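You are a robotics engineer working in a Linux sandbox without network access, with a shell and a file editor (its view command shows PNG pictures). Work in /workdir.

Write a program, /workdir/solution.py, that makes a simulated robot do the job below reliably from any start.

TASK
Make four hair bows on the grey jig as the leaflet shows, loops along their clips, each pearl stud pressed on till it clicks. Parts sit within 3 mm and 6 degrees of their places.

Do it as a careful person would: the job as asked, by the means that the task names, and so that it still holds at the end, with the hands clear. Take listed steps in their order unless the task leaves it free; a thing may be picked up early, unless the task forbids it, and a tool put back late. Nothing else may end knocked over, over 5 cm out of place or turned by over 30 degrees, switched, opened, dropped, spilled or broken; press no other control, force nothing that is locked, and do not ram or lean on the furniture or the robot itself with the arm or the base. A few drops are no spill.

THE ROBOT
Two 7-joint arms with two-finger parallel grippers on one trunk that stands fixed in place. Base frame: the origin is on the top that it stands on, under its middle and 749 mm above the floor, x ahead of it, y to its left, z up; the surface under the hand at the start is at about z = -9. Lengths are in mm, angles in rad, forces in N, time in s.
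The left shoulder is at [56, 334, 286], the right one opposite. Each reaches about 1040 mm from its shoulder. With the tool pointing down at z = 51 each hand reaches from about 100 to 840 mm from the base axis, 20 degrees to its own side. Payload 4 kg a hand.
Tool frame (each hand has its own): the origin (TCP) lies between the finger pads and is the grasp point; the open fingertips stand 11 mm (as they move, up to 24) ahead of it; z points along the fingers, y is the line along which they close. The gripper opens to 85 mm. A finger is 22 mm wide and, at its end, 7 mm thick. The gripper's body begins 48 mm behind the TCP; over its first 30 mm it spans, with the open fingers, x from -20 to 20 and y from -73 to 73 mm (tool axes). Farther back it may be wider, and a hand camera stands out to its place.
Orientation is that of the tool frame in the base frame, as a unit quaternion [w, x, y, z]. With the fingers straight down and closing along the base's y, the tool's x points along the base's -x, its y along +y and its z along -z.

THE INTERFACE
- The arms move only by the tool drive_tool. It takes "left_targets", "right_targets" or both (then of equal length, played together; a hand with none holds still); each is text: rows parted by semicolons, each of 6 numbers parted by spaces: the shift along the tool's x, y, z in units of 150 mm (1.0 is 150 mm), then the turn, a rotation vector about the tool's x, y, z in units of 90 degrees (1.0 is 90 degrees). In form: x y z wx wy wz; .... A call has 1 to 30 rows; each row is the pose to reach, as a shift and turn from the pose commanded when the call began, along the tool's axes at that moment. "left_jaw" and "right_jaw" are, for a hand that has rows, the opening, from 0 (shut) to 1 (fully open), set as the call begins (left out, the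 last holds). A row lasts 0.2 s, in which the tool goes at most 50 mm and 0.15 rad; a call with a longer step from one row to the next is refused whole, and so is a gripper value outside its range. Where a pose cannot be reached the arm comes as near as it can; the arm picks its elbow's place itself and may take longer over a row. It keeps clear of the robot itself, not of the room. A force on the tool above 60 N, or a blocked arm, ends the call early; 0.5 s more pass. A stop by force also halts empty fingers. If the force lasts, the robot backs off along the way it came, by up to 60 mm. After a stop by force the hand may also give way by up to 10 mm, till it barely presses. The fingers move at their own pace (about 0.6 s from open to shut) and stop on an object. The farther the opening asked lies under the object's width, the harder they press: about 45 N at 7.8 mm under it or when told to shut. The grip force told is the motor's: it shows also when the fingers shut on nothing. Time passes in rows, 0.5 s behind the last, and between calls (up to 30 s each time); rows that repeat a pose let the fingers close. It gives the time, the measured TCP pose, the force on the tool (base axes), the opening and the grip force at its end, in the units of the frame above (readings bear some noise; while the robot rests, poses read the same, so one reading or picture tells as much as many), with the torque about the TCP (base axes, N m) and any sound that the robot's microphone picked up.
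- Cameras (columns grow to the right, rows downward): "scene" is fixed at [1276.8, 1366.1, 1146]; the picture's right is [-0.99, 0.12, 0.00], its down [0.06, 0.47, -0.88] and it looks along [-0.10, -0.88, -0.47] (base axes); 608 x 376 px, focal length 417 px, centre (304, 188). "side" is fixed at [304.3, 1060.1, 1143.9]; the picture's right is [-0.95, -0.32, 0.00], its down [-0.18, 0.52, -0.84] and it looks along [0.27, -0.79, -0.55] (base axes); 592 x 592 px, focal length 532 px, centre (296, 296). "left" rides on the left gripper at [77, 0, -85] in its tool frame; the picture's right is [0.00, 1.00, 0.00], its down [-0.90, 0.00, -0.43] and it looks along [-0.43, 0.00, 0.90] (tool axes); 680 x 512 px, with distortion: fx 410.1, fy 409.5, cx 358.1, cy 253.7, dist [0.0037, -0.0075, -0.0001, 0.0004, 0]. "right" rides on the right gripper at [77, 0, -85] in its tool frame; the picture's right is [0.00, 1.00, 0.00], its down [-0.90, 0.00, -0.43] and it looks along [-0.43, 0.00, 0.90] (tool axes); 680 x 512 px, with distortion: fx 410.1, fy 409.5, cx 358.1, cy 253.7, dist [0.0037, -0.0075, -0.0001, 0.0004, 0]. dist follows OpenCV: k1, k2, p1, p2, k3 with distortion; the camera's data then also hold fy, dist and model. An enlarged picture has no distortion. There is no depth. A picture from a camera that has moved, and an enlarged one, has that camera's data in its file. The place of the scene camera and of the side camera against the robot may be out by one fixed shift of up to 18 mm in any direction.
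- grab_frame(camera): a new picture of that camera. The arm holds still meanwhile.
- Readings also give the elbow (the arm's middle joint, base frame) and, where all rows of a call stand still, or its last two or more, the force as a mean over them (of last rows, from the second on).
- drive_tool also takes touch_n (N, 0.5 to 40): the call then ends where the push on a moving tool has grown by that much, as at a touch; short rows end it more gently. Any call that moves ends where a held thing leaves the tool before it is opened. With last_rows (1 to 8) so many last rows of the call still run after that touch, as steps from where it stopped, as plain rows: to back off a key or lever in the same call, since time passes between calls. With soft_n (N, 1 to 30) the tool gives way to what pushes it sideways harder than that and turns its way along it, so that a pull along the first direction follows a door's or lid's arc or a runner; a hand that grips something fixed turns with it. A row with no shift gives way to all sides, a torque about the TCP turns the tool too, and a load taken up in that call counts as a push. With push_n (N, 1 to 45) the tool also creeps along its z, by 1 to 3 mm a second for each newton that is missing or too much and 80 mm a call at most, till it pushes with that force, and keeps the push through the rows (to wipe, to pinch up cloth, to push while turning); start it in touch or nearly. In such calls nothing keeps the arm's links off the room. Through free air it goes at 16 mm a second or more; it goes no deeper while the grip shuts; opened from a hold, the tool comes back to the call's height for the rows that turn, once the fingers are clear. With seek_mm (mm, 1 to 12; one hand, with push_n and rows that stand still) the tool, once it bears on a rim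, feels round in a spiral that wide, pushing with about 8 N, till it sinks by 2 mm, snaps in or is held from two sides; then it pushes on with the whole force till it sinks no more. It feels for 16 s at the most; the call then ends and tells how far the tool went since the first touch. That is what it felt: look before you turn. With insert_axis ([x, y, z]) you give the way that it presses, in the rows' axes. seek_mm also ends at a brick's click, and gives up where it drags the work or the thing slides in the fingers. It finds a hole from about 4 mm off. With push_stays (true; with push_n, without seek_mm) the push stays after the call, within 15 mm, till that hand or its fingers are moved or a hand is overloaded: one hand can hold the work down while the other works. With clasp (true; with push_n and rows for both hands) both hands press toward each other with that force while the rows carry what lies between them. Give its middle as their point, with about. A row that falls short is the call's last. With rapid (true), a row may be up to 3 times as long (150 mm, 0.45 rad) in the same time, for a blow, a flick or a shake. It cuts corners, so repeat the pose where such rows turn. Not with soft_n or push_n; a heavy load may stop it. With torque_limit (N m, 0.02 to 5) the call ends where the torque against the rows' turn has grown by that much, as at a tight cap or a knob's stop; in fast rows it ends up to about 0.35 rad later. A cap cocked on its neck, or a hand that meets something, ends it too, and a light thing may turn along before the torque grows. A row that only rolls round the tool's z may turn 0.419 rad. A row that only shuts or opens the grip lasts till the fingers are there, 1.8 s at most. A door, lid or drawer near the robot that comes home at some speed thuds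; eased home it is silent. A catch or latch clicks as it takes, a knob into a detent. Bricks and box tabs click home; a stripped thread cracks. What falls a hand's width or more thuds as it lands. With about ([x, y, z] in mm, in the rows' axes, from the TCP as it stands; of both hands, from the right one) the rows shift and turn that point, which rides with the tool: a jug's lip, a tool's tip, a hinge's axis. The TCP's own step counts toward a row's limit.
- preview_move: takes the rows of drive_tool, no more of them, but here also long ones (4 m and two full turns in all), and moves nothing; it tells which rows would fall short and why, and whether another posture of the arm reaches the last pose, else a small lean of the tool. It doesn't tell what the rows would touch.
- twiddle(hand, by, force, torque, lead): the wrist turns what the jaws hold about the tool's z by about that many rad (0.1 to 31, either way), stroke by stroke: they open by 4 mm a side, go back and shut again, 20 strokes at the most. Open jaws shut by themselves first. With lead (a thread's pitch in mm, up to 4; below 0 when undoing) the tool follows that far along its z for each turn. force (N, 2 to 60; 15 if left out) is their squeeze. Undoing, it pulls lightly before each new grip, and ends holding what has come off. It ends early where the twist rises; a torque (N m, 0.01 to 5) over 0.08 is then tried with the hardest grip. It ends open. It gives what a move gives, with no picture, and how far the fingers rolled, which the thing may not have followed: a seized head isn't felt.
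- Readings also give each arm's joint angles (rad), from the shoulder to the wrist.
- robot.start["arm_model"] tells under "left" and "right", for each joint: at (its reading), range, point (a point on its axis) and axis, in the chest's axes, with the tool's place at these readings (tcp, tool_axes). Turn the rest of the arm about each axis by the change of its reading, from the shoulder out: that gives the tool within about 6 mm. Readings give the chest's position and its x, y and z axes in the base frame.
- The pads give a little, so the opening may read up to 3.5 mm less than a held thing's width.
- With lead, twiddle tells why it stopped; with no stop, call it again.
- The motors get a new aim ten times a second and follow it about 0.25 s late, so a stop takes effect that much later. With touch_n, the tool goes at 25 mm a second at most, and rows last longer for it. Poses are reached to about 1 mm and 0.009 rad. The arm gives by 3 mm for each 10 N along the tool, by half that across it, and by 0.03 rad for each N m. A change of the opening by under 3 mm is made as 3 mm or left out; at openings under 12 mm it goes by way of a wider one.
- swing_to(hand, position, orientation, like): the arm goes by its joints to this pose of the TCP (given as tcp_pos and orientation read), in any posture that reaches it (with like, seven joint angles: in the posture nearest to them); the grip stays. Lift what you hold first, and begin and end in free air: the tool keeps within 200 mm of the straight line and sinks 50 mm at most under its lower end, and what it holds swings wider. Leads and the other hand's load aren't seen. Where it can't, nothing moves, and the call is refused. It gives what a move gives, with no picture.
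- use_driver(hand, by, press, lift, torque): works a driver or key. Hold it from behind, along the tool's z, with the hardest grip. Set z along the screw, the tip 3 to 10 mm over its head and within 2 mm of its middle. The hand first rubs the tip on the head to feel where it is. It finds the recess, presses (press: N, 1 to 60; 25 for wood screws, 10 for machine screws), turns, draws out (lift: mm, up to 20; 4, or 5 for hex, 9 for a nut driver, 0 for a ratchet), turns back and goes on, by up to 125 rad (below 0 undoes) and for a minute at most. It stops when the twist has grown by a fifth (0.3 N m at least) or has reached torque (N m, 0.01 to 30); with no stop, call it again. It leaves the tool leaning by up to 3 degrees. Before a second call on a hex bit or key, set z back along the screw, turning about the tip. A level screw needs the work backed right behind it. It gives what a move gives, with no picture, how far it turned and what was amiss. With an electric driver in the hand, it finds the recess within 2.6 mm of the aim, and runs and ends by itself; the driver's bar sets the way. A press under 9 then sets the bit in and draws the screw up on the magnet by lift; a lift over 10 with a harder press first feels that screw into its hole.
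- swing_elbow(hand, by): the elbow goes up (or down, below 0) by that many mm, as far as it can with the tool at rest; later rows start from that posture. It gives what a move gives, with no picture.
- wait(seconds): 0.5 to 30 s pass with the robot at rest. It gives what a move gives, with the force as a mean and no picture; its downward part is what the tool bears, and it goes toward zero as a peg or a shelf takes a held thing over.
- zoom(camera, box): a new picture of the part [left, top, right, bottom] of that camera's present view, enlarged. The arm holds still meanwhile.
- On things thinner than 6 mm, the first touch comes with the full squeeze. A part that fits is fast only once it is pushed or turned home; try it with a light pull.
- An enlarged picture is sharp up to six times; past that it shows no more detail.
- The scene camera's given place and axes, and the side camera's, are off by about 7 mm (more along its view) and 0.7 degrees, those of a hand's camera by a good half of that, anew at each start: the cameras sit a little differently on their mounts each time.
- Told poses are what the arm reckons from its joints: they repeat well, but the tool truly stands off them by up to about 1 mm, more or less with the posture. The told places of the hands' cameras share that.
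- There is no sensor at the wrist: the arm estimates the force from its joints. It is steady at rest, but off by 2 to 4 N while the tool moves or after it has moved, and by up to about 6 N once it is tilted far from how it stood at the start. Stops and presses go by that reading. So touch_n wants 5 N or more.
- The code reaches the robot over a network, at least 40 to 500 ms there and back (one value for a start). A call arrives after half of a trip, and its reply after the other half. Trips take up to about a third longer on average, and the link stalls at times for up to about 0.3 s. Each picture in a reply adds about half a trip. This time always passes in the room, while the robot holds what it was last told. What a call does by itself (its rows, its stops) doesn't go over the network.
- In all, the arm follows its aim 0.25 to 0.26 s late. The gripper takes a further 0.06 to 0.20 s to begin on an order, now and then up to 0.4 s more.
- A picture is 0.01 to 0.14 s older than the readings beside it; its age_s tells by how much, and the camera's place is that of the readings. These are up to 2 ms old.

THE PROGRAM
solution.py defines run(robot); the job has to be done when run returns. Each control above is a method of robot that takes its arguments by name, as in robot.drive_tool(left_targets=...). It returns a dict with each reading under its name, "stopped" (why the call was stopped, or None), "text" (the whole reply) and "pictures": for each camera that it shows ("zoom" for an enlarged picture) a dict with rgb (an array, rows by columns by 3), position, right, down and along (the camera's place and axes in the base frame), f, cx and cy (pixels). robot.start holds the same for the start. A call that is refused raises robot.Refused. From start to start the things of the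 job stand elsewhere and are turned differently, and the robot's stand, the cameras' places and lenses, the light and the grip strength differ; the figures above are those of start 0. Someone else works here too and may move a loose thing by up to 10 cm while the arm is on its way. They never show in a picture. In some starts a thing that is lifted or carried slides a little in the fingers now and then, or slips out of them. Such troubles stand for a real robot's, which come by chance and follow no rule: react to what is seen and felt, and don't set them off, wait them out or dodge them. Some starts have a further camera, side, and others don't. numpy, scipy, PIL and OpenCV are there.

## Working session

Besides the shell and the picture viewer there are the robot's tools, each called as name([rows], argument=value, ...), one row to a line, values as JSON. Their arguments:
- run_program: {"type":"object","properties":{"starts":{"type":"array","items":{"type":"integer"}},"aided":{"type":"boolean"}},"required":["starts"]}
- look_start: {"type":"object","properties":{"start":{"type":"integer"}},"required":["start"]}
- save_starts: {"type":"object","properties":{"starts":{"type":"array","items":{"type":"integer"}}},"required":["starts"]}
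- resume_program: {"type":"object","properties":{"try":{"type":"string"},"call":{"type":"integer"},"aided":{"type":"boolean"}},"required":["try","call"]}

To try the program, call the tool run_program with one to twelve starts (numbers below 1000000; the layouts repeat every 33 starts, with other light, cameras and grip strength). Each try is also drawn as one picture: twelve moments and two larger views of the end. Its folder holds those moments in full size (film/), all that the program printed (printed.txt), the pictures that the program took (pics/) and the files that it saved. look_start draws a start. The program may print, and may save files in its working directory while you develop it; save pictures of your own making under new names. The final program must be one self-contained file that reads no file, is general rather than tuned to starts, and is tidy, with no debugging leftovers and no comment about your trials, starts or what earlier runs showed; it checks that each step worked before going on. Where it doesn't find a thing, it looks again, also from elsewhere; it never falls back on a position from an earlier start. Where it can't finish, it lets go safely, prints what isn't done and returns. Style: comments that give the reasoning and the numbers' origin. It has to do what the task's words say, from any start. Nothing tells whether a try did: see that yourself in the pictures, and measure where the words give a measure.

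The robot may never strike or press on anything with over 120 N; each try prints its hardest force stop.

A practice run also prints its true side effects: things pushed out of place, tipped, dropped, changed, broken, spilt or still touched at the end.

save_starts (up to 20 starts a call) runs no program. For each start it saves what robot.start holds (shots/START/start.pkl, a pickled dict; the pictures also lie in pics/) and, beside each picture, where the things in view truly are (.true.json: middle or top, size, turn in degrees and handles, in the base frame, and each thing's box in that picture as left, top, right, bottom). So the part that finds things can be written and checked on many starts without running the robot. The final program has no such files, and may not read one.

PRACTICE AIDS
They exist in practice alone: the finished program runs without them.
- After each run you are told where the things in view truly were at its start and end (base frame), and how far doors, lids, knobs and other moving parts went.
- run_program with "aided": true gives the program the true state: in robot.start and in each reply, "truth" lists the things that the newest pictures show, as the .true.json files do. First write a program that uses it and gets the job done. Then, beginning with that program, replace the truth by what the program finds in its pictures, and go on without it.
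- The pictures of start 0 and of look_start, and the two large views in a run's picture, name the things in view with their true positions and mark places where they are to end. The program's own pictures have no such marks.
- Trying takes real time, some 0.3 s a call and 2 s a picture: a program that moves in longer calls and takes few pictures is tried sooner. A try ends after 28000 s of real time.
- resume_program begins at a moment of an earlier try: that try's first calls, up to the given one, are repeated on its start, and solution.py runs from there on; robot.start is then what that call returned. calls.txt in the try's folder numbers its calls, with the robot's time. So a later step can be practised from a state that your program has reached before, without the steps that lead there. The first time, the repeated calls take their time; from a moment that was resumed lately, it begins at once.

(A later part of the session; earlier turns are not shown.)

```bash
cd /workdir && grep -n "at_height" -r src && awk 'length>110 {print FILENAME": "FNR": "length}' src/*.py; cat mk.sh; wc -l solution.py src/*
```

```text
src/d_view.py:83:    def at_height(self, pixels, z):
src/d_view.py: 174: 111
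src/g_scout.py: 98: 111
src/g_scout.py: 118: 113
src/g_scout.py: 238: 254
src/g_scout.py: 262: 145
src/g_scout.py: 296: 176
src/i_maker.py: 21: 161
src/i_maker.py: 67: 168
src/i_maker.py: 216: 154
src/i_maker.py: 272: 114
#!/bin/bash
# mk.sh [extra files]: development build; mk.sh final: clean build
cd /workdir
if [ "$1" = final ]; then cat src/*.py | grep -v 'print("DBG\|# DBG$' | sed -e :a -e '/^\n*$/{$d;N;ba' -e '}' > solution.py; else cat src/*.py "$@" devhook.py > solution.py; fi
python3 -c "import solution" && wc -l solution.py
  1919 solution.py
   115 src/a_geom.py
   102 src/b_shape.py
   148 src/c_things.py
   292 src/d_view.py
   163 src/e_arm.py
   159 src/f_pilot.py
   317 src/g_scout.py
   169 src/h_plan.py
   482 src/i_maker.py
  3866 total
```

```bash
cd /workdir && sed -n 1,520p solution.py
```

```text
"""Makes four hair bows on the jig, in the order of the leaflet.

Every thing on the bench has a small solid model. Its edges are fitted to
enlarged pictures of the hand cameras, which are first calibrated on the jig.
Each part is measured where it lies, again in the fingers, and once more on the
jig. Lengths are in mm, angles in rad, and a pose is a 4 x 4 matrix.
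"""
import contextlib
import itertools
import re
from dataclasses import dataclass, replace
from functools import cached_property

import cv2
import numpy as np
from scipy.optimize import linear_sum_assignment
from scipy.spatial import ConvexHull
from scipy.spatial.transform import Rotation

# ----------------------------------------------------------------------------
# Geometry
# ----------------------------------------------------------------------------

DEG = np.pi / 180
UP = np.array([0.0, 0.0, 1.0])


class Trouble(Exception):
    """A step did not work. The text says what was seen or felt."""


def frame(shift=(0, 0, 0), turn=(0, 0, 0)):
    """The pose with this origin and this rotation vector."""
    pose = np.eye(4)
    pose[:3, :3] = cv2.Rodrigues(np.array(turn, float))[0]
    pose[:3, 3] = shift
    return pose


def inverse(pose):
    return np.linalg.inv(pose)


def apply(pose, points):
    return np.asarray(points, float) @ pose[:3, :3].T + pose[:3, 3]


def origin(pose):
    return pose[:3, 3]


def turn_of(pose):
    return Rotation.from_matrix(pose[:3, :3]).as_rotvec()


def moved(pose, shift=(0, 0, 0), turn=(0, 0, 0)):
    """The pose shifted, and turned about its own origin, in the base's axes."""
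    result = frame(turn=turn) @ pose
    result[:3, 3] = origin(pose) + shift
    return result


def difference(goal, pose):
    """The shift and the turn (six numbers) with which moved() takes pose to goal."""
    return np.r_[origin(goal) - origin(pose), turn_of(goal[:3, :3] @ pose[:3, :3].T)]


def line_to(goal, pose, stride):
    """Poses on the straight way to goal, at most stride and 0.1 rad apart."""
    way = difference(goal, pose)
    count = int(max(length(way[:3]) / stride, length(way[3:]) / 0.1)) + 1
    return [moved(pose, way[:3] * k / count, way[3:] * k / count) for k in range(1, count + 1)]


def length(vectors):
    return np.linalg.norm(vectors, axis=-1)


def unit(vectors):
    return vectors / np.maximum(length(vectors), 1e-9)[..., None]


def wrap(angle, period=2 * np.pi):
    return (angle + period / 2) % period - period / 2


def bearing(vector):
    return np.arctan2(vector[1], vector[0])


def towards(angle):
    return np.array([np.cos(angle), np.sin(angle), 0.0])


def turn_between(a, b):
    """The shortest turn that takes the direction a to the direction b."""
    axis = np.cross(a, b)
    return unit(axis) * np.arctan2(length(axis), a @ b)


def tilt_of(pose):
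    return np.arccos(np.clip(pose[2, 2], -1, 1))


def tool_pose(place, heading, lean=(0, 0, 0)):
    """The fingers point down and the camera looks along heading; then the tool leans."""
    down = frame(turn=heading * UP) @ np.diag([-1.0, 1.0, -1.0, 1.0])
    return moved(down, place, lean)


def heading_and_lean(tool):
    lean = turn_between(-UP, tool[:3, 2])
    return bearing(-moved(tool, turn=-lean)[:3, 0]), lean


# ----------------------------------------------------------------------------
# Solid models
# ----------------------------------------------------------------------------

def oblong(x, y, z):
    return np.array([(x, y, z), (-x, y, z), (-x, -y, z), (x, -y, z)], float)


def block(x, y, bottom, top):
    return np.r_[oblong(x, y, bottom), oblong(x, y, top)]


def ring(radius, z, count=40):
    angles = np.arange(count) * 2 * np.pi / count
    return np.c_[radius * np.cos(angles), radius * np.sin(angles), np.full(count, z)]


def lathe(*profile, count=40):
    """The corners of a round solid, from (radius, height) pairs."""
    return np.concatenate([ring(radius, z, count) for radius, z in profile])


def faces_of(solid):
    """The planes (n, d) round a convex solid: n . x + d is below zero inside."""
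    return np.unique(ConvexHull(solid).equations.round(5), axis=0)


def surface_of(solid, spacing):
    """Points all over a convex solid, about spacing apart."""
    points = [solid]
    for a, b, c in solid[ConvexHull(solid).simplices]:
        u, v = np.meshgrid(*(np.linspace(0, 1, int(2 * length(end - a) / spacing) + 2) for end in (b, c)))
        points.append((a + u[..., None] * (b - a) + v[..., None] * (c - a))[u + v <= 1])
    points = np.concatenate(points)
    return points[np.unique(np.floor(points / [spacing, spacing, 1.0]), axis=0, return_index=True)[1]]


def hidden(points, eye, solids, skin=0.0):
    """Which points have one of the convex solids, less its skin, between them and the eye."""
    result = np.zeros(len(points), bool)
    for faces in solids:
        start = points @ faces[:, :3].T + faces[:, 3] + skin
        rate = faces[:, :3] @ eye + faces[:, 3] + skin - start
        crossing = -start / np.where(rate == 0, 1e-9, rate)
        enters = np.where(rate < 0, crossing, 0).max(axis=1, initial=0)
        leaves = np.where(rate >= 0, crossing, 1).min(axis=1, initial=1)
        result |= enters < leaves
    return result


class Shape:
    """Convex solids and outlines drawn on them, with points spaced along all their edges.

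    An outline shows from the side where it runs anticlockwise. vague tells for each
    solid and outline how far its edges may seem to lie from where they are.
    """

    def __init__(self, solids, outlines=(), spacing=1.0, vague=0.0):
        self.recipe = solids, outlines, spacing, vague
        self.corners = np.concatenate(solids)
        self.middle = (self.corners.min(axis=0) + self.corners.max(axis=0)) / 2
        self.radius = length(self.corners - self.middle).max()
        self.surface = np.concatenate([surface_of(solid, 2 * spacing) for solid in solids])
        self.solids = [faces_of(solid) for solid in solids]
        lines = []
        for piece, solid in enumerate(solids):
            hull = ConvexHull(solid)
            for face, k in itertools.product(range(len(hull.simplices)), range(3)):
                other = hull.neighbors[face, k]
                normals = hull.equations[[face, other], :3]
                if face < other and normals[0] @ normals[1] < 0.9999:
                    ends = solid[np.delete(hull.simplices[face], k)]
                    # Facets that meet at under 25 degrees stand for a round surface.
                    lines.append((*ends, normals, normals[0] @ normals[1] < 0.9, piece))
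        for piece, outline in enumerate(outlines, len(solids)):
            normal = unit(np.cross(outline[1] - outline[0], outline[2] - outline[1]))
            for a, b in zip(outline, np.roll(outline, 1, axis=0)):
                lines.append((a, b, np.array([normal, normal]), True, piece))
        samples = []
        for a, b, *rest in lines:
            count = max(1, round(length(b - a) / spacing))
            step = (b - a) / count
            samples += [(a + (k + 0.5) * step, step, *rest) for k in range(count)]
        self.points, self.steps, self.normals, self.sharp, self.piece = map(np.array, zip(*samples))
        self.vague = np.broadcast_to(vague, len(solids) + len(outlines))[self.piece]

    def narrowed(self, share):
        """The same shape, squashed to a share of its size along y."""
        solids, outlines, *rest = self.recipe
        return Shape(*([piece * (1, share, 1) for piece in pieces] for pieces in (solids, outlines)), *rest)

    def seen_from(self, eye):
        """The numbers of the points that show as an edge from eye (in the shape's axes)."""
        facing = np.einsum("nij,nj->ni", self.normals, eye - self.points) > 0
        shown = np.flatnonzero((facing[:, 0] != facing[:, 1]) | (self.sharp & facing[:, 0]))
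        return shown[~hidden(self.points[shown], eye, self.solids, skin=0.1)]

    def solids_at(self, pose):
        back = inverse(pose)
        return [faces @ back for faces in self.solids]


# ----------------------------------------------------------------------------
# The things of the job. Sizes are measured from enlarged pictures of them.
# ----------------------------------------------------------------------------

SIDES = np.array([(1, 1, 0), (1, -1, 0), (-1, -1, 0), (-1, 1, 0)])
NESTS = SIDES * [58, 38, 0]            # from the middle of the jig's upper face
DOTS = SIDES * [109, 38, 0] + UP / 2   # the coloured dot beside each nest
JIG_HEIGHT = 16.0
NEST_HEIGHT = 5.0
BOARD_FLOOR = 8.0
POST_HEIGHT = 41.0
SHEET = frame(5.3 * UP, (60 * DEG, 0, 0))   # the leaflet's sheet on its stand
DRAWING = SHEET @ frame((126.1, 63.8, 0)) @ np.diag([0.572, 0.572, 1, 1])  # its view from above


def jig_shape():
    """A plate with four nests. Each has four walls with a chamfer on the inside."""
    section = [(0, 0), (0, 3.5), (1.4, NEST_HEIGHT), (4.1, NEST_HEIGHT), (4.1, 0)]
    side = np.array([(x, 7.5 + out, z) for x in (-25.55, 25.55) for out, z in section])
    end = np.array([(25.55 + out, y, z) for y in (-11.6, 11.6) for out, z in section])
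    walls = [wall * [s, s, 1] + nest for nest in NESTS for wall in (side, end) for s in (1, -1)]
    return Shape([block(119.6, 79.7, 0.5 - JIG_HEIGHT, -0.5), *walls],
                 [ring(6, 0, 24) + dot for dot in DOTS], spacing=2.5)


def board_shape():
    rims = [apply(frame(turn=k * 90 * DEG * UP), block(125, 2.5, 0, 12) + (0, 122.5, 0)) for k in range(4)]
    return Shape([block(123, 123, 1, BOARD_FLOOR), *rims], spacing=2.5, vague=0.9)


def leaflet_shape():
    """The sheet, and all the room behind it that its struts and foot take."""
    sheet = apply(SHEET, oblong(210, 150, 0) + (0, 150, 0))
    return Shape([np.r_[sheet, block(210, 1, 0, 5) + (0, 192, 0)]], spacing=5.0)


def print_shape():
    """The leaflet's pictures of the jig. They stand out even where the sheet is as pale as the bench."""
    slanted = np.array([(-69, -19.1, 0), (47.4, -42.8, 0), (69, 19.1, 0), (-47.4, 42.8, 0)])
    panels = ((1, -24.6, 68.7), (0.66, -150.6, 187), (0.66, 151.4, 184.4), (0.66, -150.6, 53.7))
    return Shape([apply(DRAWING, block(120, 80, -0.3, 0))],
                 [apply(SHEET, scale * slanted + (x, y, 0)) for scale, x, y in panels], spacing=2.5)


def post_solid():
    return lathe((2.25, 12), (2.25, 39.5), (2.08, 40), (1.15, POST_HEIGHT), count=24)


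def clip_shape():
    """The steel body mirrors the room in its rounded edges, so they are vague. The post is not."""
    slot = apply(frame((0, -6.7, 6), (90 * DEG, 0, 0)), oblong(18, 1.85, 0))
    return Shape([post_solid(), block(24.6, 6.7, 1, 12.5)], [slot, slot * [-1, -1, 1]],
                 vague=(0, 0.9, 0.9, 0.9))


def loop_shape(end, half_width, half_height):
    """A hub with a hole, and two wings that widen towards their round ends."""
    angles = np.linspace(0.1, 1.47, 8)
    x = np.r_[np.linspace(5, end - 5.2, 6, endpoint=False), end - 5.2 + 5.2 * np.sin(angles)]
    inward = (end - x) / (end - 5)
    y = half_width - (half_width - 6) * inward ** 1.7
    z = (half_height - (half_height - 4.7) * inward ** 3) * np.r_[np.ones(6), np.cos(angles)]
    wing = np.concatenate([np.c_[x, a * y, 5.1 + b * z] for a in (1, -1) for b in (1, -1)])
    return Shape([lathe((7.5, 0), (7.5, 10.4)), wing, wing * [-1, 1, 1]], [ring(2.75, 10.4, 24)],
                 vague=(0, 0.5, 0.5, 0))


def stud_shape():
    angles = np.arange(0, 81, 10) * DEG
    pearl = lathe(*zip(6.55 * np.cos(angles), 9.8 + 6.55 * np.sin(angles)), count=32)
    return Shape([lathe((8, 0), (8, 9.6), (6.5, 10.6)), pearl])


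@dataclass(eq=False)
class Kind:
    """A sort of thing. The z axis of a part is the post's, and its origin is at its bottom."""
    name: str
    shape: Shape
    period: float = np.pi   # the turn about z after which it looks the same; 0 if it is round
    width: float = 0.0      # between the pads as they meet the post, the loop's waist or the stud's cup
    squeeze: float = 0.0    # how much narrower the opening has to be to hold it with 20 N or more
    grip: tuple = ()        # the fingertips stay over the first height and pinch at the second
    seat: float = 0.0       # its height over the nest's floor in a finished bow
    tumbles: tuple = ()     # turns about x, in degrees, that leave it lying on another face


@dataclass(eq=False)
class Thing:
    kind: Kind
    pose: np.ndarray
    colour: np.ndarray = None
    mounted: bool = False
    tries: int = 0

    @property
    def middle(self):
        return apply(self.pose, self.kind.shape.middle)

    @property
    def corners(self):
        return apply(self.pose, self.kind.shape.corners)

    @property
    def foot(self):
        """The point under its middle, as low as its lowest corner."""
        return np.r_[self.middle[:2], self.corners[:, 2].min()]

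    @property
    def solids(self):
        return self.kind.shape.solids_at(self.pose)


POST = Shape([post_solid()], spacing=0.5)
JIG = Kind("jig", jig_shape())
BOARD = Kind("board", board_shape(), np.pi / 2)
LEAFLET = Kind("leaflet", leaflet_shape(), 2 * np.pi)
PRINT = Kind("print", print_shape(), 2 * np.pi)
# An arm's upright base, 46 mm in radius, with the clearance that the robot keeps from it.
COLUMN = Kind("column", Shape([lathe((54, 0), (54, 380), count=16)], spacing=5.0))
CLIP = Kind("clip", clip_shape(), width=4.5, squeeze=3.5, grip=(16, 31), tumbles=(90,))
LARGE = Kind("large loop", loop_shape(40.7, 18.25, 5.4),
             width=18.3, squeeze=9.3, grip=(1.8, 8.6), seat=12.7, tumbles=(90,))
SMALL = Kind("small loop", loop_shape(27.6, 12.6, 5.0),
             width=17.2, squeeze=8.2, grip=(1.8, 8.6), seat=23.1, tumbles=(90,))
STUD = Kind("stud", stud_shape(), 0, width=16, squeeze=5, grip=(1.8, 8.6), seat=33.5, tumbles=(90, 120))
LOOPS = (LARGE, SMALL)
STEPS = (CLIP, LARGE, SMALL, STUD)   # steps 2 to 5 of the leaflet


def turns_of(kind, pose, step):
    """The pose turned about the vertical, so finely that no edge moves by more than step."""
    period = kind.period if tilt_of(pose) < 0.5 else 2 * np.pi
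    count = int(period * kind.shape.radius / step) + 1
    return [moved(pose, turn=UP * period * k / count) for k in range(count)]


def likes_of(kind, pose):
    """The poses in which an upright part looks the same."""
    return [pose @ frame(turn=turn * UP) for turn in np.arange(0, 6.28, kind.period or 30 * DEG)]


def rests_of(kind, point):
    """The poses in which a part can lie on a flat top at the point."""
    poses = [frame(turn=(angle * DEG, 0, 0)) for angle in kind.tumbles]
    return [frame(point)] + [moved(pose, point - UP * apply(pose, kind.shape.corners)[:, 2].min())
                             for pose in poses]


# ----------------------------------------------------------------------------
# Seeing
# ----------------------------------------------------------------------------

def camera_pose(picture):
    axes = np.c_[picture["right"], picture["down"], picture["along"]]
    return frame(picture["position"], turn_of(axes))


def gradient_products(image):
    """xx, xy and yy of the gradient (grey levels a pixel), as a mean over the colours."""
    gx = cv2.Scharr(image, cv2.CV_32F, 1, 0, scale=1 / 32)
    gy = cv2.Scharr(image, cv2.CV_32F, 0, 1, scale=1 / 32)
    return np.dstack([(a * b).mean(axis=2) for a, b in ((gx, gx), (gx, gy), (gy, gy))])


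def steepness(products, nx, ny):
    """The gradient along (nx, ny). One that points over 30 degrees off counts as none."""
    xx, xy, yy = np.moveaxis(products, -1, 0)
    along = xx * nx * nx + 2 * xy * nx * ny + yy * ny * ny
    return np.sqrt(np.maximum(along - 3 * (xx + yy - along), 0))


def sample(image, pixels):
    return cv2.remap(image, pixels.astype(np.float32), None, cv2.INTER_LINEAR,
                     borderMode=cv2.BORDER_REPLICATE)


@dataclass
class Edges:
    """Edge points of a model, and where a picture shows them."""
    index: np.ndarray    # their numbers in the shape
    points: np.ndarray   # their places
    across: np.ndarray   # directions square to the edge and to the line of sight
    offset: np.ndarray   # how far along these the picture's edge lies
    clarity: np.ndarray  # from 0 (no edge) to 1
    span: np.ndarray     # the length of edge that a point stands for, as seen
    width: np.ndarray    # how far off its edge was expected

    @property
    def weight(self):
        """For least squares. An edge much farther off than expected is some other thing's."""
        return np.sqrt(self.clarity * self.span) / self.width / (1 + (self.offset / (0.6 * self.width)) ** 2)

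    def rates(self, centre):
        """How the points move across as they are shifted, and turned about centre."""
        return np.c_[self.across, np.cross(self.points - centre, self.across)]


class View:
    """An enlarged picture of a hand camera."""

    def __init__(self, picture, correction, cover):
        self.rgb = np.asarray(picture["rgb"])
        self.told = camera_pose(picture)
        self.correction = correction  # the arm's own array, so a later calibration counts too
        self.cover = cover            # solids known to be in the way: the fingers and their load
        self.unexplained = np.ones(self.rgb.shape[:2], np.float32)
        self.focal = picture["f"]
        self.centre = np.array([picture["cx"], picture["cy"]]) - 0.5  # told from a pixel's corner

    @property
    def pose(self):
        return self.told @ self.correction

    @property
    def eye(self):
        return origin(self.pose)

    @cached_property
    def products(self):
        return gradient_products(cv2.GaussianBlur(self.rgb.astype(np.float32), (0, 0), 1.0))

    @cached_property
    def grain(self):
        """The gradient that noise makes; most of any picture is plain surface."""
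        return 0.1 + float(np.percentile(self.products[::4, ::4, ::2].sum(axis=2), 35)) ** 0.5

    def project(self, points):
        local = apply(inverse(self.pose), points)
        return self.centre + self.focal * local[..., :2] / np.maximum(local[..., 2:], 1)

    def at_height(self, pixels, z):
        slopes = (np.asarray(pixels, float) - self.centre) / self.focal
        rays = np.insert(slopes, 2, 1, axis=-1) @ self.pose[:3, :3].T
        return self.eye + rays * ((z - self.eye[2]) / np.minimum(rays[..., 2], -0.2))[..., None]

    def shows(self, points):
        pixels = self.project(points)
        inside = ((pixels > 3) & (pixels < np.array(self.rgb.shape[1::-1]) - 4)).all(axis=-1)
        return inside & ~hidden(points, self.eye, self.cover)

    def pixel_size(self, point):
        return (point - self.eye) @ self.pose[:3, 2] / self.focal

    def colour(self, points):
        return np.median(sample(self.rgb, self.project(points)[None])[0], axis=0)

    def visible(self, shape, pose):
        index = shape.seen_from(apply(inverse(pose), self.eye))
        return index[self.shows(apply(pose, shape.points[index]))]

    def match(self, shape, pose, index, width):
        """Looks to both sides of each edge point for a clear edge within about width."""
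        points = apply(pose, shape.points[index])
        across = np.cross(shape.steps[index] @ pose[:3, :3].T, unit(points - self.eye))
        span, across = length(across), unit(across)
        pixel = self.pixel_size(points.mean(axis=0))
        width = np.maximum(max(width, pixel), shape.vague[index])
        step = 0.7 * pixel
        count = int(2.5 * width.max() / step) + 3
        offsets = np.arange(-count, count + 1) * step
        pixels = self.project(points[:, None] + offsets[:, None] * across[:, None])
        normal = unit(pixels[:, -1] - pixels[:, 0])
        profile = steepness(sample(self.products, pixels), normal[:, :1], normal[:, 1:])
        before, here, after = profile[:, :-2], profile[:, 1:-1], profile[:, 2:]
        peaks = np.where((here > before) & (here >= after), np.maximum(here - 2 * self.grain, 0), 0)
        best = np.argmax(np.sqrt(peaks) * np.exp(-0.5 * (offsets[1:-1] / width[:, None]) ** 2), axis=1)
        before, here, after, peak = (a[np.arange(len(best)), best] for a in (before, here, after, peaks))
        between = 0.5 * (after - before) / np.maximum(2 * here - before - after, 1e-6)
        offset = offsets[1:-1][best] + step * np.clip(between, -0.5, 0.5)
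        return Edges(index, points, across, offset, np.tanh(peak / (4 * self.grain)), span, width)

    def explain(self, thing):
        """Keeps the edges of a known thing, and the leaflet's print, out of later searches."""
        shape = thing.kind.shape
        if thing.kind is LEAFLET:
            pixels = self.project(thing.corners).clip(-9999, 9999)
            cv2.fillConvexPoly(self.unexplained, cv2.convexHull(pixels.astype(np.int32)), 0)
        index = self.visible(shape, thing.pose)
        ends = shape.points[index, None] + shape.steps[index, None] * [[-0.5], [0.5]]
        lines = self.project(apply(thing.pose, ends)).round().astype(np.int32)
        if len(lines):
            cv2.polylines(self.unexplained, list(lines), False, 0, 3)

    def edge_maps(self, cell):
        """For each of eight directions, where an edge is within about cell / 2 pixels.

        Gives the maps and their scale. Soft shadows drop out with the mean nearby, and
        print and other clutter by their edges in the crossing direction.
        """
        scale = min(1.0, 3 / cell)
        image, unexplained = (cv2.resize(full, None, fx=scale, fy=scale, interpolation=cv2.INTER_AREA)
                              for full in (self.rgb.astype(np.float32), self.unexplained))
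        products = gradient_products(cv2.GaussianBlur(image, (0, 0), 0.7))
        maps = []
        for angle in np.arange(8) * np.pi / 8:
            steep = steepness(products, float(np.cos(angle)), float(np.sin(angle)))
            sharp = np.maximum(steep - cv2.blur(steep, (9, 9)) - 2 * self.grain, 0)
            maps.append(cv2.dilate(np.tanh(sharp / 4) * unexplained, np.ones((int(cell * scale) | 1,) * 2)))
        return [cv2.blur(maps[k] - 0.4 * maps[k - 4], (3, 3)) for k in range(8)], scale

    def search(self, shape, poses, reach, step):
        """Shifts each pose all over its level, up to reach.
```

```bash
cd /workdir && sed -n 520,1000p solution.py
```

```text
        Yields (score, pose) for the places where the picture has the shape's edges, the best first.
        """
        maps, scale = self.edge_maps(step / self.pixel_size(origin(poses[0])))
        count = int(reach / step)
        camera = np.c_[np.eye(3, 2) * self.focal * scale, np.r_[(self.centre + 0.5) * scale - 0.5, 1]]
        camera = camera @ inverse(self.pose)[:3]
        strides = np.eye(3, 2) * step
        scores = np.zeros((len(poses), 2 * count + 1, 2 * count + 1), np.float32)
        for score, pose in zip(scores, poses):
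            index = shape.seen_from(apply(inverse(pose), self.eye))
            points = apply(pose, shape.points[index])
            runs = self.project(points + shape.steps[index] @ pose[:3, :3].T) - self.project(points)
            ways = np.round(bearing(runs.T) * 8 / np.pi + 4).astype(int) % 8
            # 64 points stand for the shape; its rarer directions get more than their share.
            along = np.cumsum(length(runs) / np.sqrt(1 + np.bincount(ways, length(runs))[ways]))
            for k in np.searchsorted(along, np.linspace(0, along[-1], 64, endpoint=False)):
                # A point that moves in a plane crosses the picture by a homography.
                warp = camera @ np.r_[np.c_[strides, points[k] - count * strides.sum(axis=1)], [UP]]
                score += cv2.warpPerspective(maps[ways[k]], warp, score.shape, flags=cv2.WARP_INVERSE_MAP) / 64
        best, which = scores.max(axis=0), scores.argmax(axis=0)
        while best.max() > 0:
            _, score, _, (i, j) = cv2.minMaxLoc(best)
            yield score, moved(poses[which[j, i]], strides @ (i - count, j - count))
            cv2.circle(best, (i, j), 5, 0, -1)


def matches(shape, pose, views, width):
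    for view in views:
        index = view.visible(shape, pose)
        if len(index):
            yield view, view.match(shape, pose, index, width)


def least_squares(equations, expected, spread, axes=None):
    """Solves weighted (rates, offsets, weights) together with what is known beforehand."""
    prior = np.diag(1 / np.array(spread, float))
    if axes is not None:
        prior = prior @ np.kron(np.eye(2), axes.T)
    rows = [prior] + [rates * weight[:, None] for rates, _, weight in equations]
    sides = [prior @ expected] + [offset * weight for _, offset, weight in equations]
    return np.linalg.lstsq(np.concatenate(rows), np.concatenate(sides), rcond=None)[0]


def fit(shape, guess, views, spread, width, axes=None):
    """The pose near guess at which the shape's edges lie on those of the pictures.

    spread tells how far the guess may be off in its three shifts and turns (in the given
    axes, or the base's). Edges are sought within width at first, and then ever closer.
    """
    pose = guess
    for near in np.geomspace(width, 0.25, 10):
        equations = [(edges.rates(origin(pose)), edges.offset, edges.weight / 2)
                     for _, edges in matches(shape, pose, views, near)]
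        change = least_squares(equations, difference(guess, pose), spread, axes)
        pose = moved(pose, change[:3], change[3:])
    return pose


def agreement(shape, pose, views, piece=None):
    """The share of the shape's visible edges that the pictures bear out.

    A telling piece, such as the clip's post, can be made to count as much as the whole.
    """
    found, total = np.zeros(2), np.zeros(2)
    for _, edges in matches(shape, pose, views, 0.5):
        spans = np.array([edges.span, edges.span * (piece is None or shape.piece[edges.index] == piece)])
        found += spans @ (edges.clarity * np.exp(-(edges.offset / edges.width) ** 2))
        total += spans.sum(axis=1)
    return np.sqrt(np.prod(found / np.maximum(total, 8.0)))   # less edge than this, in mm, proves little


def best_fit(shape, guesses, views, spread, width, axes=None, piece=None):
    """Fits from several guesses, as an edge may be taken for its neighbour. Gives (agreement, pose)."""
    poses = [fit(shape, guess, views, spread, width, axes) for guess in guesses]
    return max(((agreement(shape, pose, views, piece), pose) for pose in poses),
               key=lambda entry: entry[0], default=(0.0, None))


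def triangulate(shape, poses, views, rises, reach):
    """Seeks a part round the poses in the first view. The other view tells which rise it has."""
    guesses = []
    for _, pose in itertools.islice(views[0].search(shape, poses, reach, 1), 3):
        ray = apply(pose, shape.middle) - views[0].eye
        guesses += [moved(pose, ray * rise / ray[2]) for rise in rises]
    guesses.sort(key=lambda guess: -agreement(shape, guess, views, piece=0))
    return best_fit(shape, poses[:1] + guesses[:5], views, (4, 4, 4, 0.05, 0.05, 0.1), 1.5, piece=0)


def locate(part, views, rises):
    """(agreement, pose) of a part that lies about as thought, on another face, or aslant."""
    kind, shape = part.kind, part.kind.shape
    score, pose = triangulate(shape, [part.pose], views, rises, 12)
    for tipped in (False, True):
        if score > 0.68:
            break
        if tipped:
            others = [moved(pose, turn=np.radians([a, b, 0]))
                      for a, b in itertools.product(range(-48, 49, 8), repeat=2) if np.hypot(a, b) <= 50]
        else:
            others = [other for rest in rests_of(kind, part.foot) for other in turns_of(kind, rest, 2.5)]
        others = [moved(other, (part.middle - apply(other, shape.middle)) * (1, 1, 0)) for other in others]
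        found = triangulate(shape, others, views, rises, 22)
        if found[0] > score + 0.08:   # among so many poses, one always fits a little better
            score, pose = found
    return score, pose


def calibrate(jig, views, correction):
    """Fits the camera's seat on its mount and its focal length (into correction), and the jig.

    The arm errs a little too, so each view has an error of its own. At first that takes up
    all by which the view misses the jig; the fit then moves what is common to the camera.
    """
    guess, told = jig.pose, [view.told for view in views]
    errors = np.zeros(7)
    for view in views:
        guesses = [pose for _, pose in itertools.islice(view.search(JIG.shape, [guess], 21, 3), 3)]
        _, seen = best_fit(JIG.shape, [guess, *guesses], [view], (9, 9, 9, 0.01, 0.01, 0.03), 5)
        errors = np.r_[errors, difference(guess @ inverse(seen) @ view.told, view.told)]
    # The jig lies flat. The camera is said to be off by some 4 mm and 0.4 degrees.
    spread = np.r_[9, 9, 9, 0.002, 0.002, 0.1, 4, 4, 4, [0.01] * 4, ([0.4] * 3 + [0.0008] * 3) * len(views)]
    for near in np.geomspace(2, 0.25, 12):
        equations = []
        for view, pose, error in zip(views, told, errors[7:].reshape(-1, 2, 3)):
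            view.told = moved(pose, *error)
        for view, edges in matches(JIG.shape, jig.pose, views, near):
            points, across = apply(inverse(view.pose), edges.points), edges.across @ view.pose[:3, :3]
            common = np.c_[across, np.cross(points, across), across[:, 2] * points[:, 2]]
            own = np.kron(np.eye(len(views))[views.index(view)], edges.rates(view.eye))
            equations.append((np.c_[edges.rates(origin(jig.pose)), -common, -own],
                              edges.offset, edges.weight * near))
        change = least_squares(equations, np.r_[difference(guess, jig.pose), -errors], spread)
        jig.pose = moved(jig.pose, change[:3], change[3:6])
        errors += change[6:]
        correction[:] = frame(errors[:3], errors[3:6]) @ np.diag([1, 1, 1 + errors[6], 1])


# ----------------------------------------------------------------------------
# The arm
# ----------------------------------------------------------------------------

OPEN = 85.0
PAD = 11.0   # half a finger's width


def fingertip(opening):
    """How far the tips stand ahead of the TCP: the fingers swing on links of 57 mm."""
    return 24.3 - 57.15 + np.sqrt(57.15 ** 2 - (opening / 2 - 5) ** 2)


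def finger_boxes(opening):
    """Opposite corners of one finger's pad, bracket and knuckle, in the tool's axes."""
    y, z = opening / 2, fingertip(opening)
    return np.array([[(-PAD, y, z - 38), (PAD, y + 7.5, z)],
                     [(-7, y + 7, z - 40), (7, y + 13.5, z - 6)],
                     [(-19, y, z - 75), (19, y + 33, z - 39)]])


def hand_boxes(opening, margin):
    """Boxes round the hand, with margin beside the fingers and a larger one round the rest."""
    fingers = finger_boxes(opening) + [[(-margin, 0, 0), (margin, margin, 0)]]
    fingers[:, 0, 1] = -fingers[:, 1, 1]
    wide = 64 + opening / 8
    rest = np.array([[(-20, -wide, -100), (20, wide, fingertip(opening) - 62)],   # links
                     [(-45, -45, -310), (45, 45, -95)],                           # wrist
                     [(-55, -20, -128), (99, 20, -85)],                           # plug and camera
                     [(35, -46, -170), (80, 46, -138)]])                          # the arm's own camera
    return np.r_[fingers, rest + np.array([[[-1], [1]]]) * (3 + 2 * margin)]


def box_corners(box):
    return np.array(list(itertools.product(*box.T)))


class Arm:
    """One arm with its hand and camera."""

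    def __init__(self, robot, side):
        self.robot, self.side = robot, side
        self.clicks = 0
        self.note(robot.start)
        self.jaw = self.opening
        model = robot.start["arm_model"][side]
        joints = np.r_[model["point"], [model["tcp"]]] + robot.start["chest position"]
        self.shoulder = np.r_[joints[0, :2], joints[1, 2]]
        self.links = length(np.diff(joints[1::2], axis=0))   # upper arm, forearm, hand
        self.mirror = np.sign(model["axis"][0][2])           # the arms' rolls count opposite ways
        self.limits = np.array(model["range"], float)
        self.limits[[3, 5], 0] = 0.25, 0.1   # a straight elbow or wrist steers badly
        picture = robot.start["pictures"][side]
        self.mount = inverse(self.pose) @ camera_pose(picture)
        self.focal, self.centre = picture["f"], np.array([picture["cx"], picture["cy"]])
        self.size = np.array(np.shape(picture["rgb"])[1::-1])
        self.correction = np.eye(4)

    def note(self, reply, aim=None):
        """Takes the readings, and keeps track of the commanded pose from which rows count.

        That pose isn't told, and the joints follow it in steps of about 1 mm at the tool.
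        So it is reckoned from the rows, and drawn only gently towards the readings.
        """
        turn = Rotation.from_quat(np.roll(reply[self.side + "_orientation"], -1))
        self.pose = self.aim = frame(reply[self.side + "_tcp_pos"], turn.as_rotvec())
        if aim is not None and not reply["stopped"] and "out of reach" not in reply["text"]:
            off = difference(self.pose, aim)
            if length(off[:3]) < 4:
                self.aim = moved(aim, off[:3] / 5, off[3:] / 5)
        self.joints = np.array(reply[self.side + "_joint angles"])
        self.opening = reply[self.side + "_opening"]
        self.force = np.array(reply[self.side + "_force"])
        self.clicks += len(re.findall(r"^heard.*(snap|click)", reply["text"], re.MULTILINE))

    def posture(self, tool):
        """The joint angles for a pose with the elbow straight up, and the places of the joints."""
        upper, fore, hand = self.links
        wrist = origin(tool) - hand * tool[:3, 2]
        out = wrist - self.shoulder
        bend = np.arccos(np.clip((out @ out - upper ** 2 - fore ** 2) / (2 * upper * fore), -1, 1))
        dip = np.arccos(unit(out)[2]) - np.arctan2(fore * np.sin(bend), upper + fore * np.cos(bend))
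        forearm = Rotation.from_euler("ZY", [bearing(out), dip + bend]).as_matrix()
        roll, pitch, twist = Rotation.from_matrix(forearm.T @ tool[:3, :3]).as_euler("ZYZ")
        angles = np.array([bearing(out), dip, 0, bend, -roll, pitch, wrap(np.pi - twist)])
        angles[::2] *= self.mirror
        elbow = self.shoulder + upper * (np.sin(dip) * towards(bearing(out)) + np.cos(dip) * UP)
        return angles, np.array([self.shoulder, elbow, wrist])

    def rows(self, poses):
        rows, last = [], np.zeros(3)
        for step in inverse(self.aim) @ np.array(poses):
            turn = turn_of(step)
            if length(turn - last) > np.pi:   # past half a turn, it has to count on
                turn -= 2 * np.pi * unit(turn)
            last = turn
            rows.append(" ".join(f"{n:.5f}" for n in np.r_[origin(step) / 150, turn / (90 * DEG)]))
        return {self.side + "_targets": "; ".join(rows)}

    def can_follow(self, poses):
        """Asks the robot, which also knows where it would meet itself."""
        picked = poses[::-(len(poses) // 30 + 1)][::-1]
        return "fall short" not in self.robot.preview_move(**self.rows(picked))["text"]

    def follow(self, poses, **options):
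        """Drives through the poses, a row each. Gives why it stopped early, or None."""
        for first in range(0, len(poses), 20):   # so no call turns by half a turn
            batch = poses[first:first + 20]
            reply = self.robot.drive_tool(**self.rows(batch), **options)
            self.note(reply, batch[-1])
            if reply["stopped"]:
                return reply["stopped"]
        return None

    def swing(self, tool):
        """Goes to the pose by the joints, and ends with the elbow straight up."""
        quaternion = np.roll(Rotation.from_matrix(tool[:3, :3]).as_quat(), 1)
        self.note(self.robot.swing_to(hand=self.side, position=origin(tool).tolist(),
                                      orientation=quaternion.tolist(), like=self.posture(tool)[0].tolist()))

    def nudge(self, poses, **options):
        """A small move in which things may touch the fingers and leave them again."""
        stopped = self.follow(poses, **options)
        if stopped and "left the tool" not in stopped:
            raise Trouble(stopped)

    def set_jaw(self, opening):
        """Four still rows outlast the fingers' delay (up to 0.6 s) and their stroke."""
        if abs(opening - self.jaw) > 0.5:
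            self.jaw = opening
            self.nudge([self.aim] * 4, **{self.side + "_jaw": float(np.clip(opening / OPEN, 0, 1))})

    def holds_something(self):
        return self.opening > self.jaw + 1.2

    def feel(self, goal):
        """Goes straight and slowly to the goal, or to a touch of 7 N, clear of the reading's drift.

        A drift or a graze may stop it too, so it goes on for as long as it gets any farther.
        """
        for _ in range(5):
            before = origin(self.pose)
            stopped = self.follow(line_to(goal, self.aim, 3), touch_n=7)
            if stopped and "left the tool" in stopped:
                raise Trouble(stopped)
            if not stopped or length(origin(self.pose) - before) < 1:
                break
        return length(origin(goal) - origin(self.pose))

    def picture(self, point, radius):
        """An enlarged picture of all within radius of the point."""
        local = apply(inverse(self.pose @ self.mount @ self.correction), point)
        scale = self.focal / max(local[2], 1)
        half = np.clip(radius * scale, self.size[1] / 12, self.size / 2)   # sharp up to six times
        middle = np.clip(self.centre + scale * local[:2], half, self.size - half)
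        box = np.r_[middle - half, middle + half].round().astype(int).tolist()
        picture = self.robot.zoom(camera=self.side, box=box)["pictures"]["zoom"]
        self.pose = camera_pose(picture) @ inverse(self.mount)
        fingers = [faces_of(apply(self.pose, box_corners(box) * [1, side, 1]))
                   for box in finger_boxes(self.opening) + [[[-0.7], [0.7]]] for side in (1, -1)]
        return View(picture, self.correction, fingers)


# ----------------------------------------------------------------------------
# Moving among the things
# ----------------------------------------------------------------------------

FLYING_HEIGHT = 78.0   # over the table: 12 mm more than a finished bow on the jig
SIGHT = unit(np.array([0, -0.2, 1]))   # above the picture's middle, where no finger is in the way


class Pilot:
    """Takes the hand from place to place, clear of all things that are known."""

    def __init__(self, arm):
        self.arm = arm
        self.things = []
        self.table = -9.0   # as the task tells it, till the jig is measured
        self.load = None    # the part in the fingers, with its pose in the tool's frame

    def obstacles(self, but=()):
        return np.concatenate([np.empty((0, 3))] + [apply(thing.pose, thing.kind.shape.surface)
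                                                    for thing in self.things if thing not in but])

    def boxes(self, margin):
        boxes = hand_boxes(max(self.arm.opening, self.arm.jaw), margin)
        if self.load:
            corners, beside = self.load.corners, (margin, margin, 0)
            boxes = np.r_[boxes, [[corners.min(axis=0) - beside, corners.max(axis=0) + beside]]]
        return boxes

    def lowest(self, tool):
        points = [box_corners(box) for box in hand_boxes(self.arm.opening, 0)]
        if self.load:
            points.append(self.load.corners)
        return apply(tool, np.concatenate(points))[:, 2].min()

    def lifted(self, tool, height=FLYING_HEIGHT):
        return moved(tool, UP * max(0, self.table + height - self.lowest(tool)))

    def allows(self, tool, boxes, obstacles, ease):
        """Whether the joints stay ease from their limits, and arm and hand touch nothing."""
        angles, joints = self.arm.posture(tool)
        if (angles < self.arm.limits[:, 0] + ease).any() or (angles > self.arm.limits[:, 1] - ease).any():
            return False
        links = np.linspace(joints[:-1], joints[1:], 12).reshape(-1, 3)
        tall = obstacles[obstacles[:, 2] > links[:, 2].min() - 65]
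        if (length(tall[:, None] - links) < 65).any():   # the links are about 46 mm in radius
            return False
        local = apply(inverse(tool), obstacles)
        local = local[((local > boxes[:, 0].min(axis=0)) & (local < boxes[:, 1].max(axis=0))).all(axis=1)]
        return not ((local[:, None] > boxes[:, 0]) & (local[:, None] < boxes[:, 1])).all(axis=2).any()

    def flights(self, goal):
        """Ways to the goal at flying height: the straight one, then curved ones and high ones."""
        start = self.arm.aim
        (heading, lean), (last_heading, last_lean) = heading_and_lean(start), heading_and_lean(goal)
        shift, short = origin(goal) - origin(start), wrap(last_heading - heading)
        aside = towards(bearing(shift) + 90 * DEG)
        for bulge in [k * aside for k in (0, 70, -70, 150, -150)] + [k * UP for k in (120, 280)]:
            for turn in (short, short - np.copysign(2 * np.pi, short)):
                # A row may go 50 mm and 0.15 rad.
                count = int(max((length(shift) + np.pi * length(bulge)) / 40,
                                (abs(turn) + length(last_lean - lean)) / 0.13)) + 1
                yield [self.lifted(tool_pose(origin(start) + f * shift + np.sin(np.pi * f) * bulge,
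                                             heading + f * turn, lean + f * (last_lean - lean)))
                       for f in np.arange(1, count + 1) / count]

    def fly(self, goal, margin=3):
        """Rises and goes to the goal, or over it at flying height. False if there is no way."""
        arm, goal = self.arm, self.lifted(goal)
        obstacles = self.obstacles()
        if not self.allows(goal, self.boxes(margin), obstacles, 0.15):
            return False
        self.rise()
        roomy = self.allows(arm.aim, self.boxes(margin), obstacles, 0)   # it may start in a tight spot
        boxes = self.boxes(margin if roomy else 0)
        for flight in self.flights(goal):
            if not all(self.allows(tool, boxes, obstacles, 0.05) for tool in flight):
                continue
            steps = abs(np.diff([arm.posture(tool)[0] for tool in [arm.aim] + flight], axis=0))
            if steps.max() > 1:   # a joint would have to pass the end of its range
                continue
            if arm.can_follow(flight) or (self.square(0.15) and arm.can_follow(flight)):
                # The joints stray as the wrist's two rolls work, so the flight is made in legs.
                legs = np.cumsum(steps[:, 4] + steps[:, 6] / 4) // 0.6
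                for leg in np.unique(legs):
                    self.drive([flight[k] for k in np.flatnonzero(legs == leg)])
                    self.square(0.5)
                return True
        return False

    def square(self, limit):
        """The arm picks its own posture. It is set back if a joint strays from the plan by the limit."""
        arm, tool = self.arm, self.arm.aim
        stray = abs(arm.joints - arm.posture(tool)[0]).max()
        if stray < limit:
            return False
        self.glide(self.lifted(tool, FLYING_HEIGHT + min(25 * stray ** 2, 50)))   # a swing may sag 50 mm
        with contextlib.suppress(arm.robot.Refused):
            arm.swing(arm.aim)
        if abs(arm.joints[2]) > 1.1:   # any farther, and the upper arm comes down as low as the leaflet
            self.take_off()
            raise Trouble("the elbow has swung too far aside")
        self.glide(tool)
        return True

    def take_off(self):
        """Goes higher than the leaflet, and there sets the hand upright with the joints mid range."""
        arm = self.arm
        arm.follow(line_to(moved(arm.aim, UP * max(0, 400 - arm.aim[2, 3])), arm.aim, 25))
        out = origin(arm.pose) - arm.shoulder
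        place = arm.shoulder * (1, 1, 0) + 470 * towards(bearing(out)) + 400 * UP
        arm.swing(tool_pose(place, bearing(-out)))

    def hover(self, tool):
        """Comes over the pose at flying height, by a tight way if there is no roomy one."""
        return self.fly(tool) or self.fly(tool, margin=0)

    def glide(self, goal):
        """A straight move through free air."""
        if not np.allclose(goal, self.arm.aim, atol=0.002):
            self.drive(line_to(goal, self.arm.aim, 25))

    def rise(self):
        """Goes straight up to flying height."""
        if self.lowest(self.arm.aim) < self.table + FLYING_HEIGHT - 2:
            self.glide(self.lifted(self.arm.aim))

    def drive(self, poses):
        """The last row comes twice, so that the arm is at rest for a picture."""
        stopped = self.arm.follow(poses + poses[-1:])
        if stopped or length(origin(poses[-1]) - origin(self.arm.pose)) > 12:
            raise Trouble(stopped or "the arm fell short")

    def twist(self, tool):
        """About how far the last joint is from the middle of its range."""
        return wrap(bearing(tool[:, 1]) - bearing(self.arm.shoulder - origin(tool)) - 90 * DEG)

    def gazing(self, point, direction, turn=0.0):
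        """How the hand is turned to see the point along a direction.

        With no turn the camera faces the shoulder, which has the last joint mid range.
        """
        heading = bearing(self.arm.shoulder - point) + turn
        sight = (tool_pose(point, heading) @ self.arm.mount)[:3, :3] @ SIGHT
        return tool_pose(point, heading, turn_between(sight, unit(direction)))

    def look(self, point, tool, distance, radius, aside=0.0):
        """A picture of the point, with the hand turned as nearly like tool as it can be."""
        heading, lean = heading_and_lean(tool)
        outward = towards(bearing(point - self.arm.shoulder) - 90 * DEG)
        spot = apply(self.arm.mount, SIGHT * distance) - (0, aside, 0)
        changes = itertools.product((0, 25, -25, 50, -50, 90, -90, 180),
                                    (0, 7, 14, 21, 28, 36, -7, -14, -21))
        for turn, more in sorted(changes, key=lambda change: abs(change[0]) + 3 * abs(change[1])):
            tool = tool_pose(point, heading + turn * DEG, lean + more * DEG * outward) @ frame(-spot)
            if self.fly(tool):
                return self.arm.picture(point, radius)
        raise Trouble(f"the camera can't be brought to look at {point.round()}")


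# ----------------------------------------------------------------------------
# Finding the things
# ----------------------------------------------------------------------------

WHOLE = 1000.0   # a radius that takes in the camera's whole view


def colour_distances(these, those):
    """How unlike each of these colours is to each of those. Red and pink make about 0.1."""
    def hues(colours):
        red, green, blue = np.transpose(colours) / (np.sum(colours, axis=1) + 1.0)
        chroma = np.c_[(red - green) * 0.866, (red + green) / 2 - blue]
        return chroma / (length(chroma)[:, None] + 0.1)   # gloss pales a colour but keeps its hue
    return length(hues(these)[:, None] - hues(those)) ** 2


class Scout:
    """Finds the things with the hand camera and keeps the pilot's list of them."""

    def __init__(self, pilot):
        self.pilot, self.arm = pilot, pilot.arm
```

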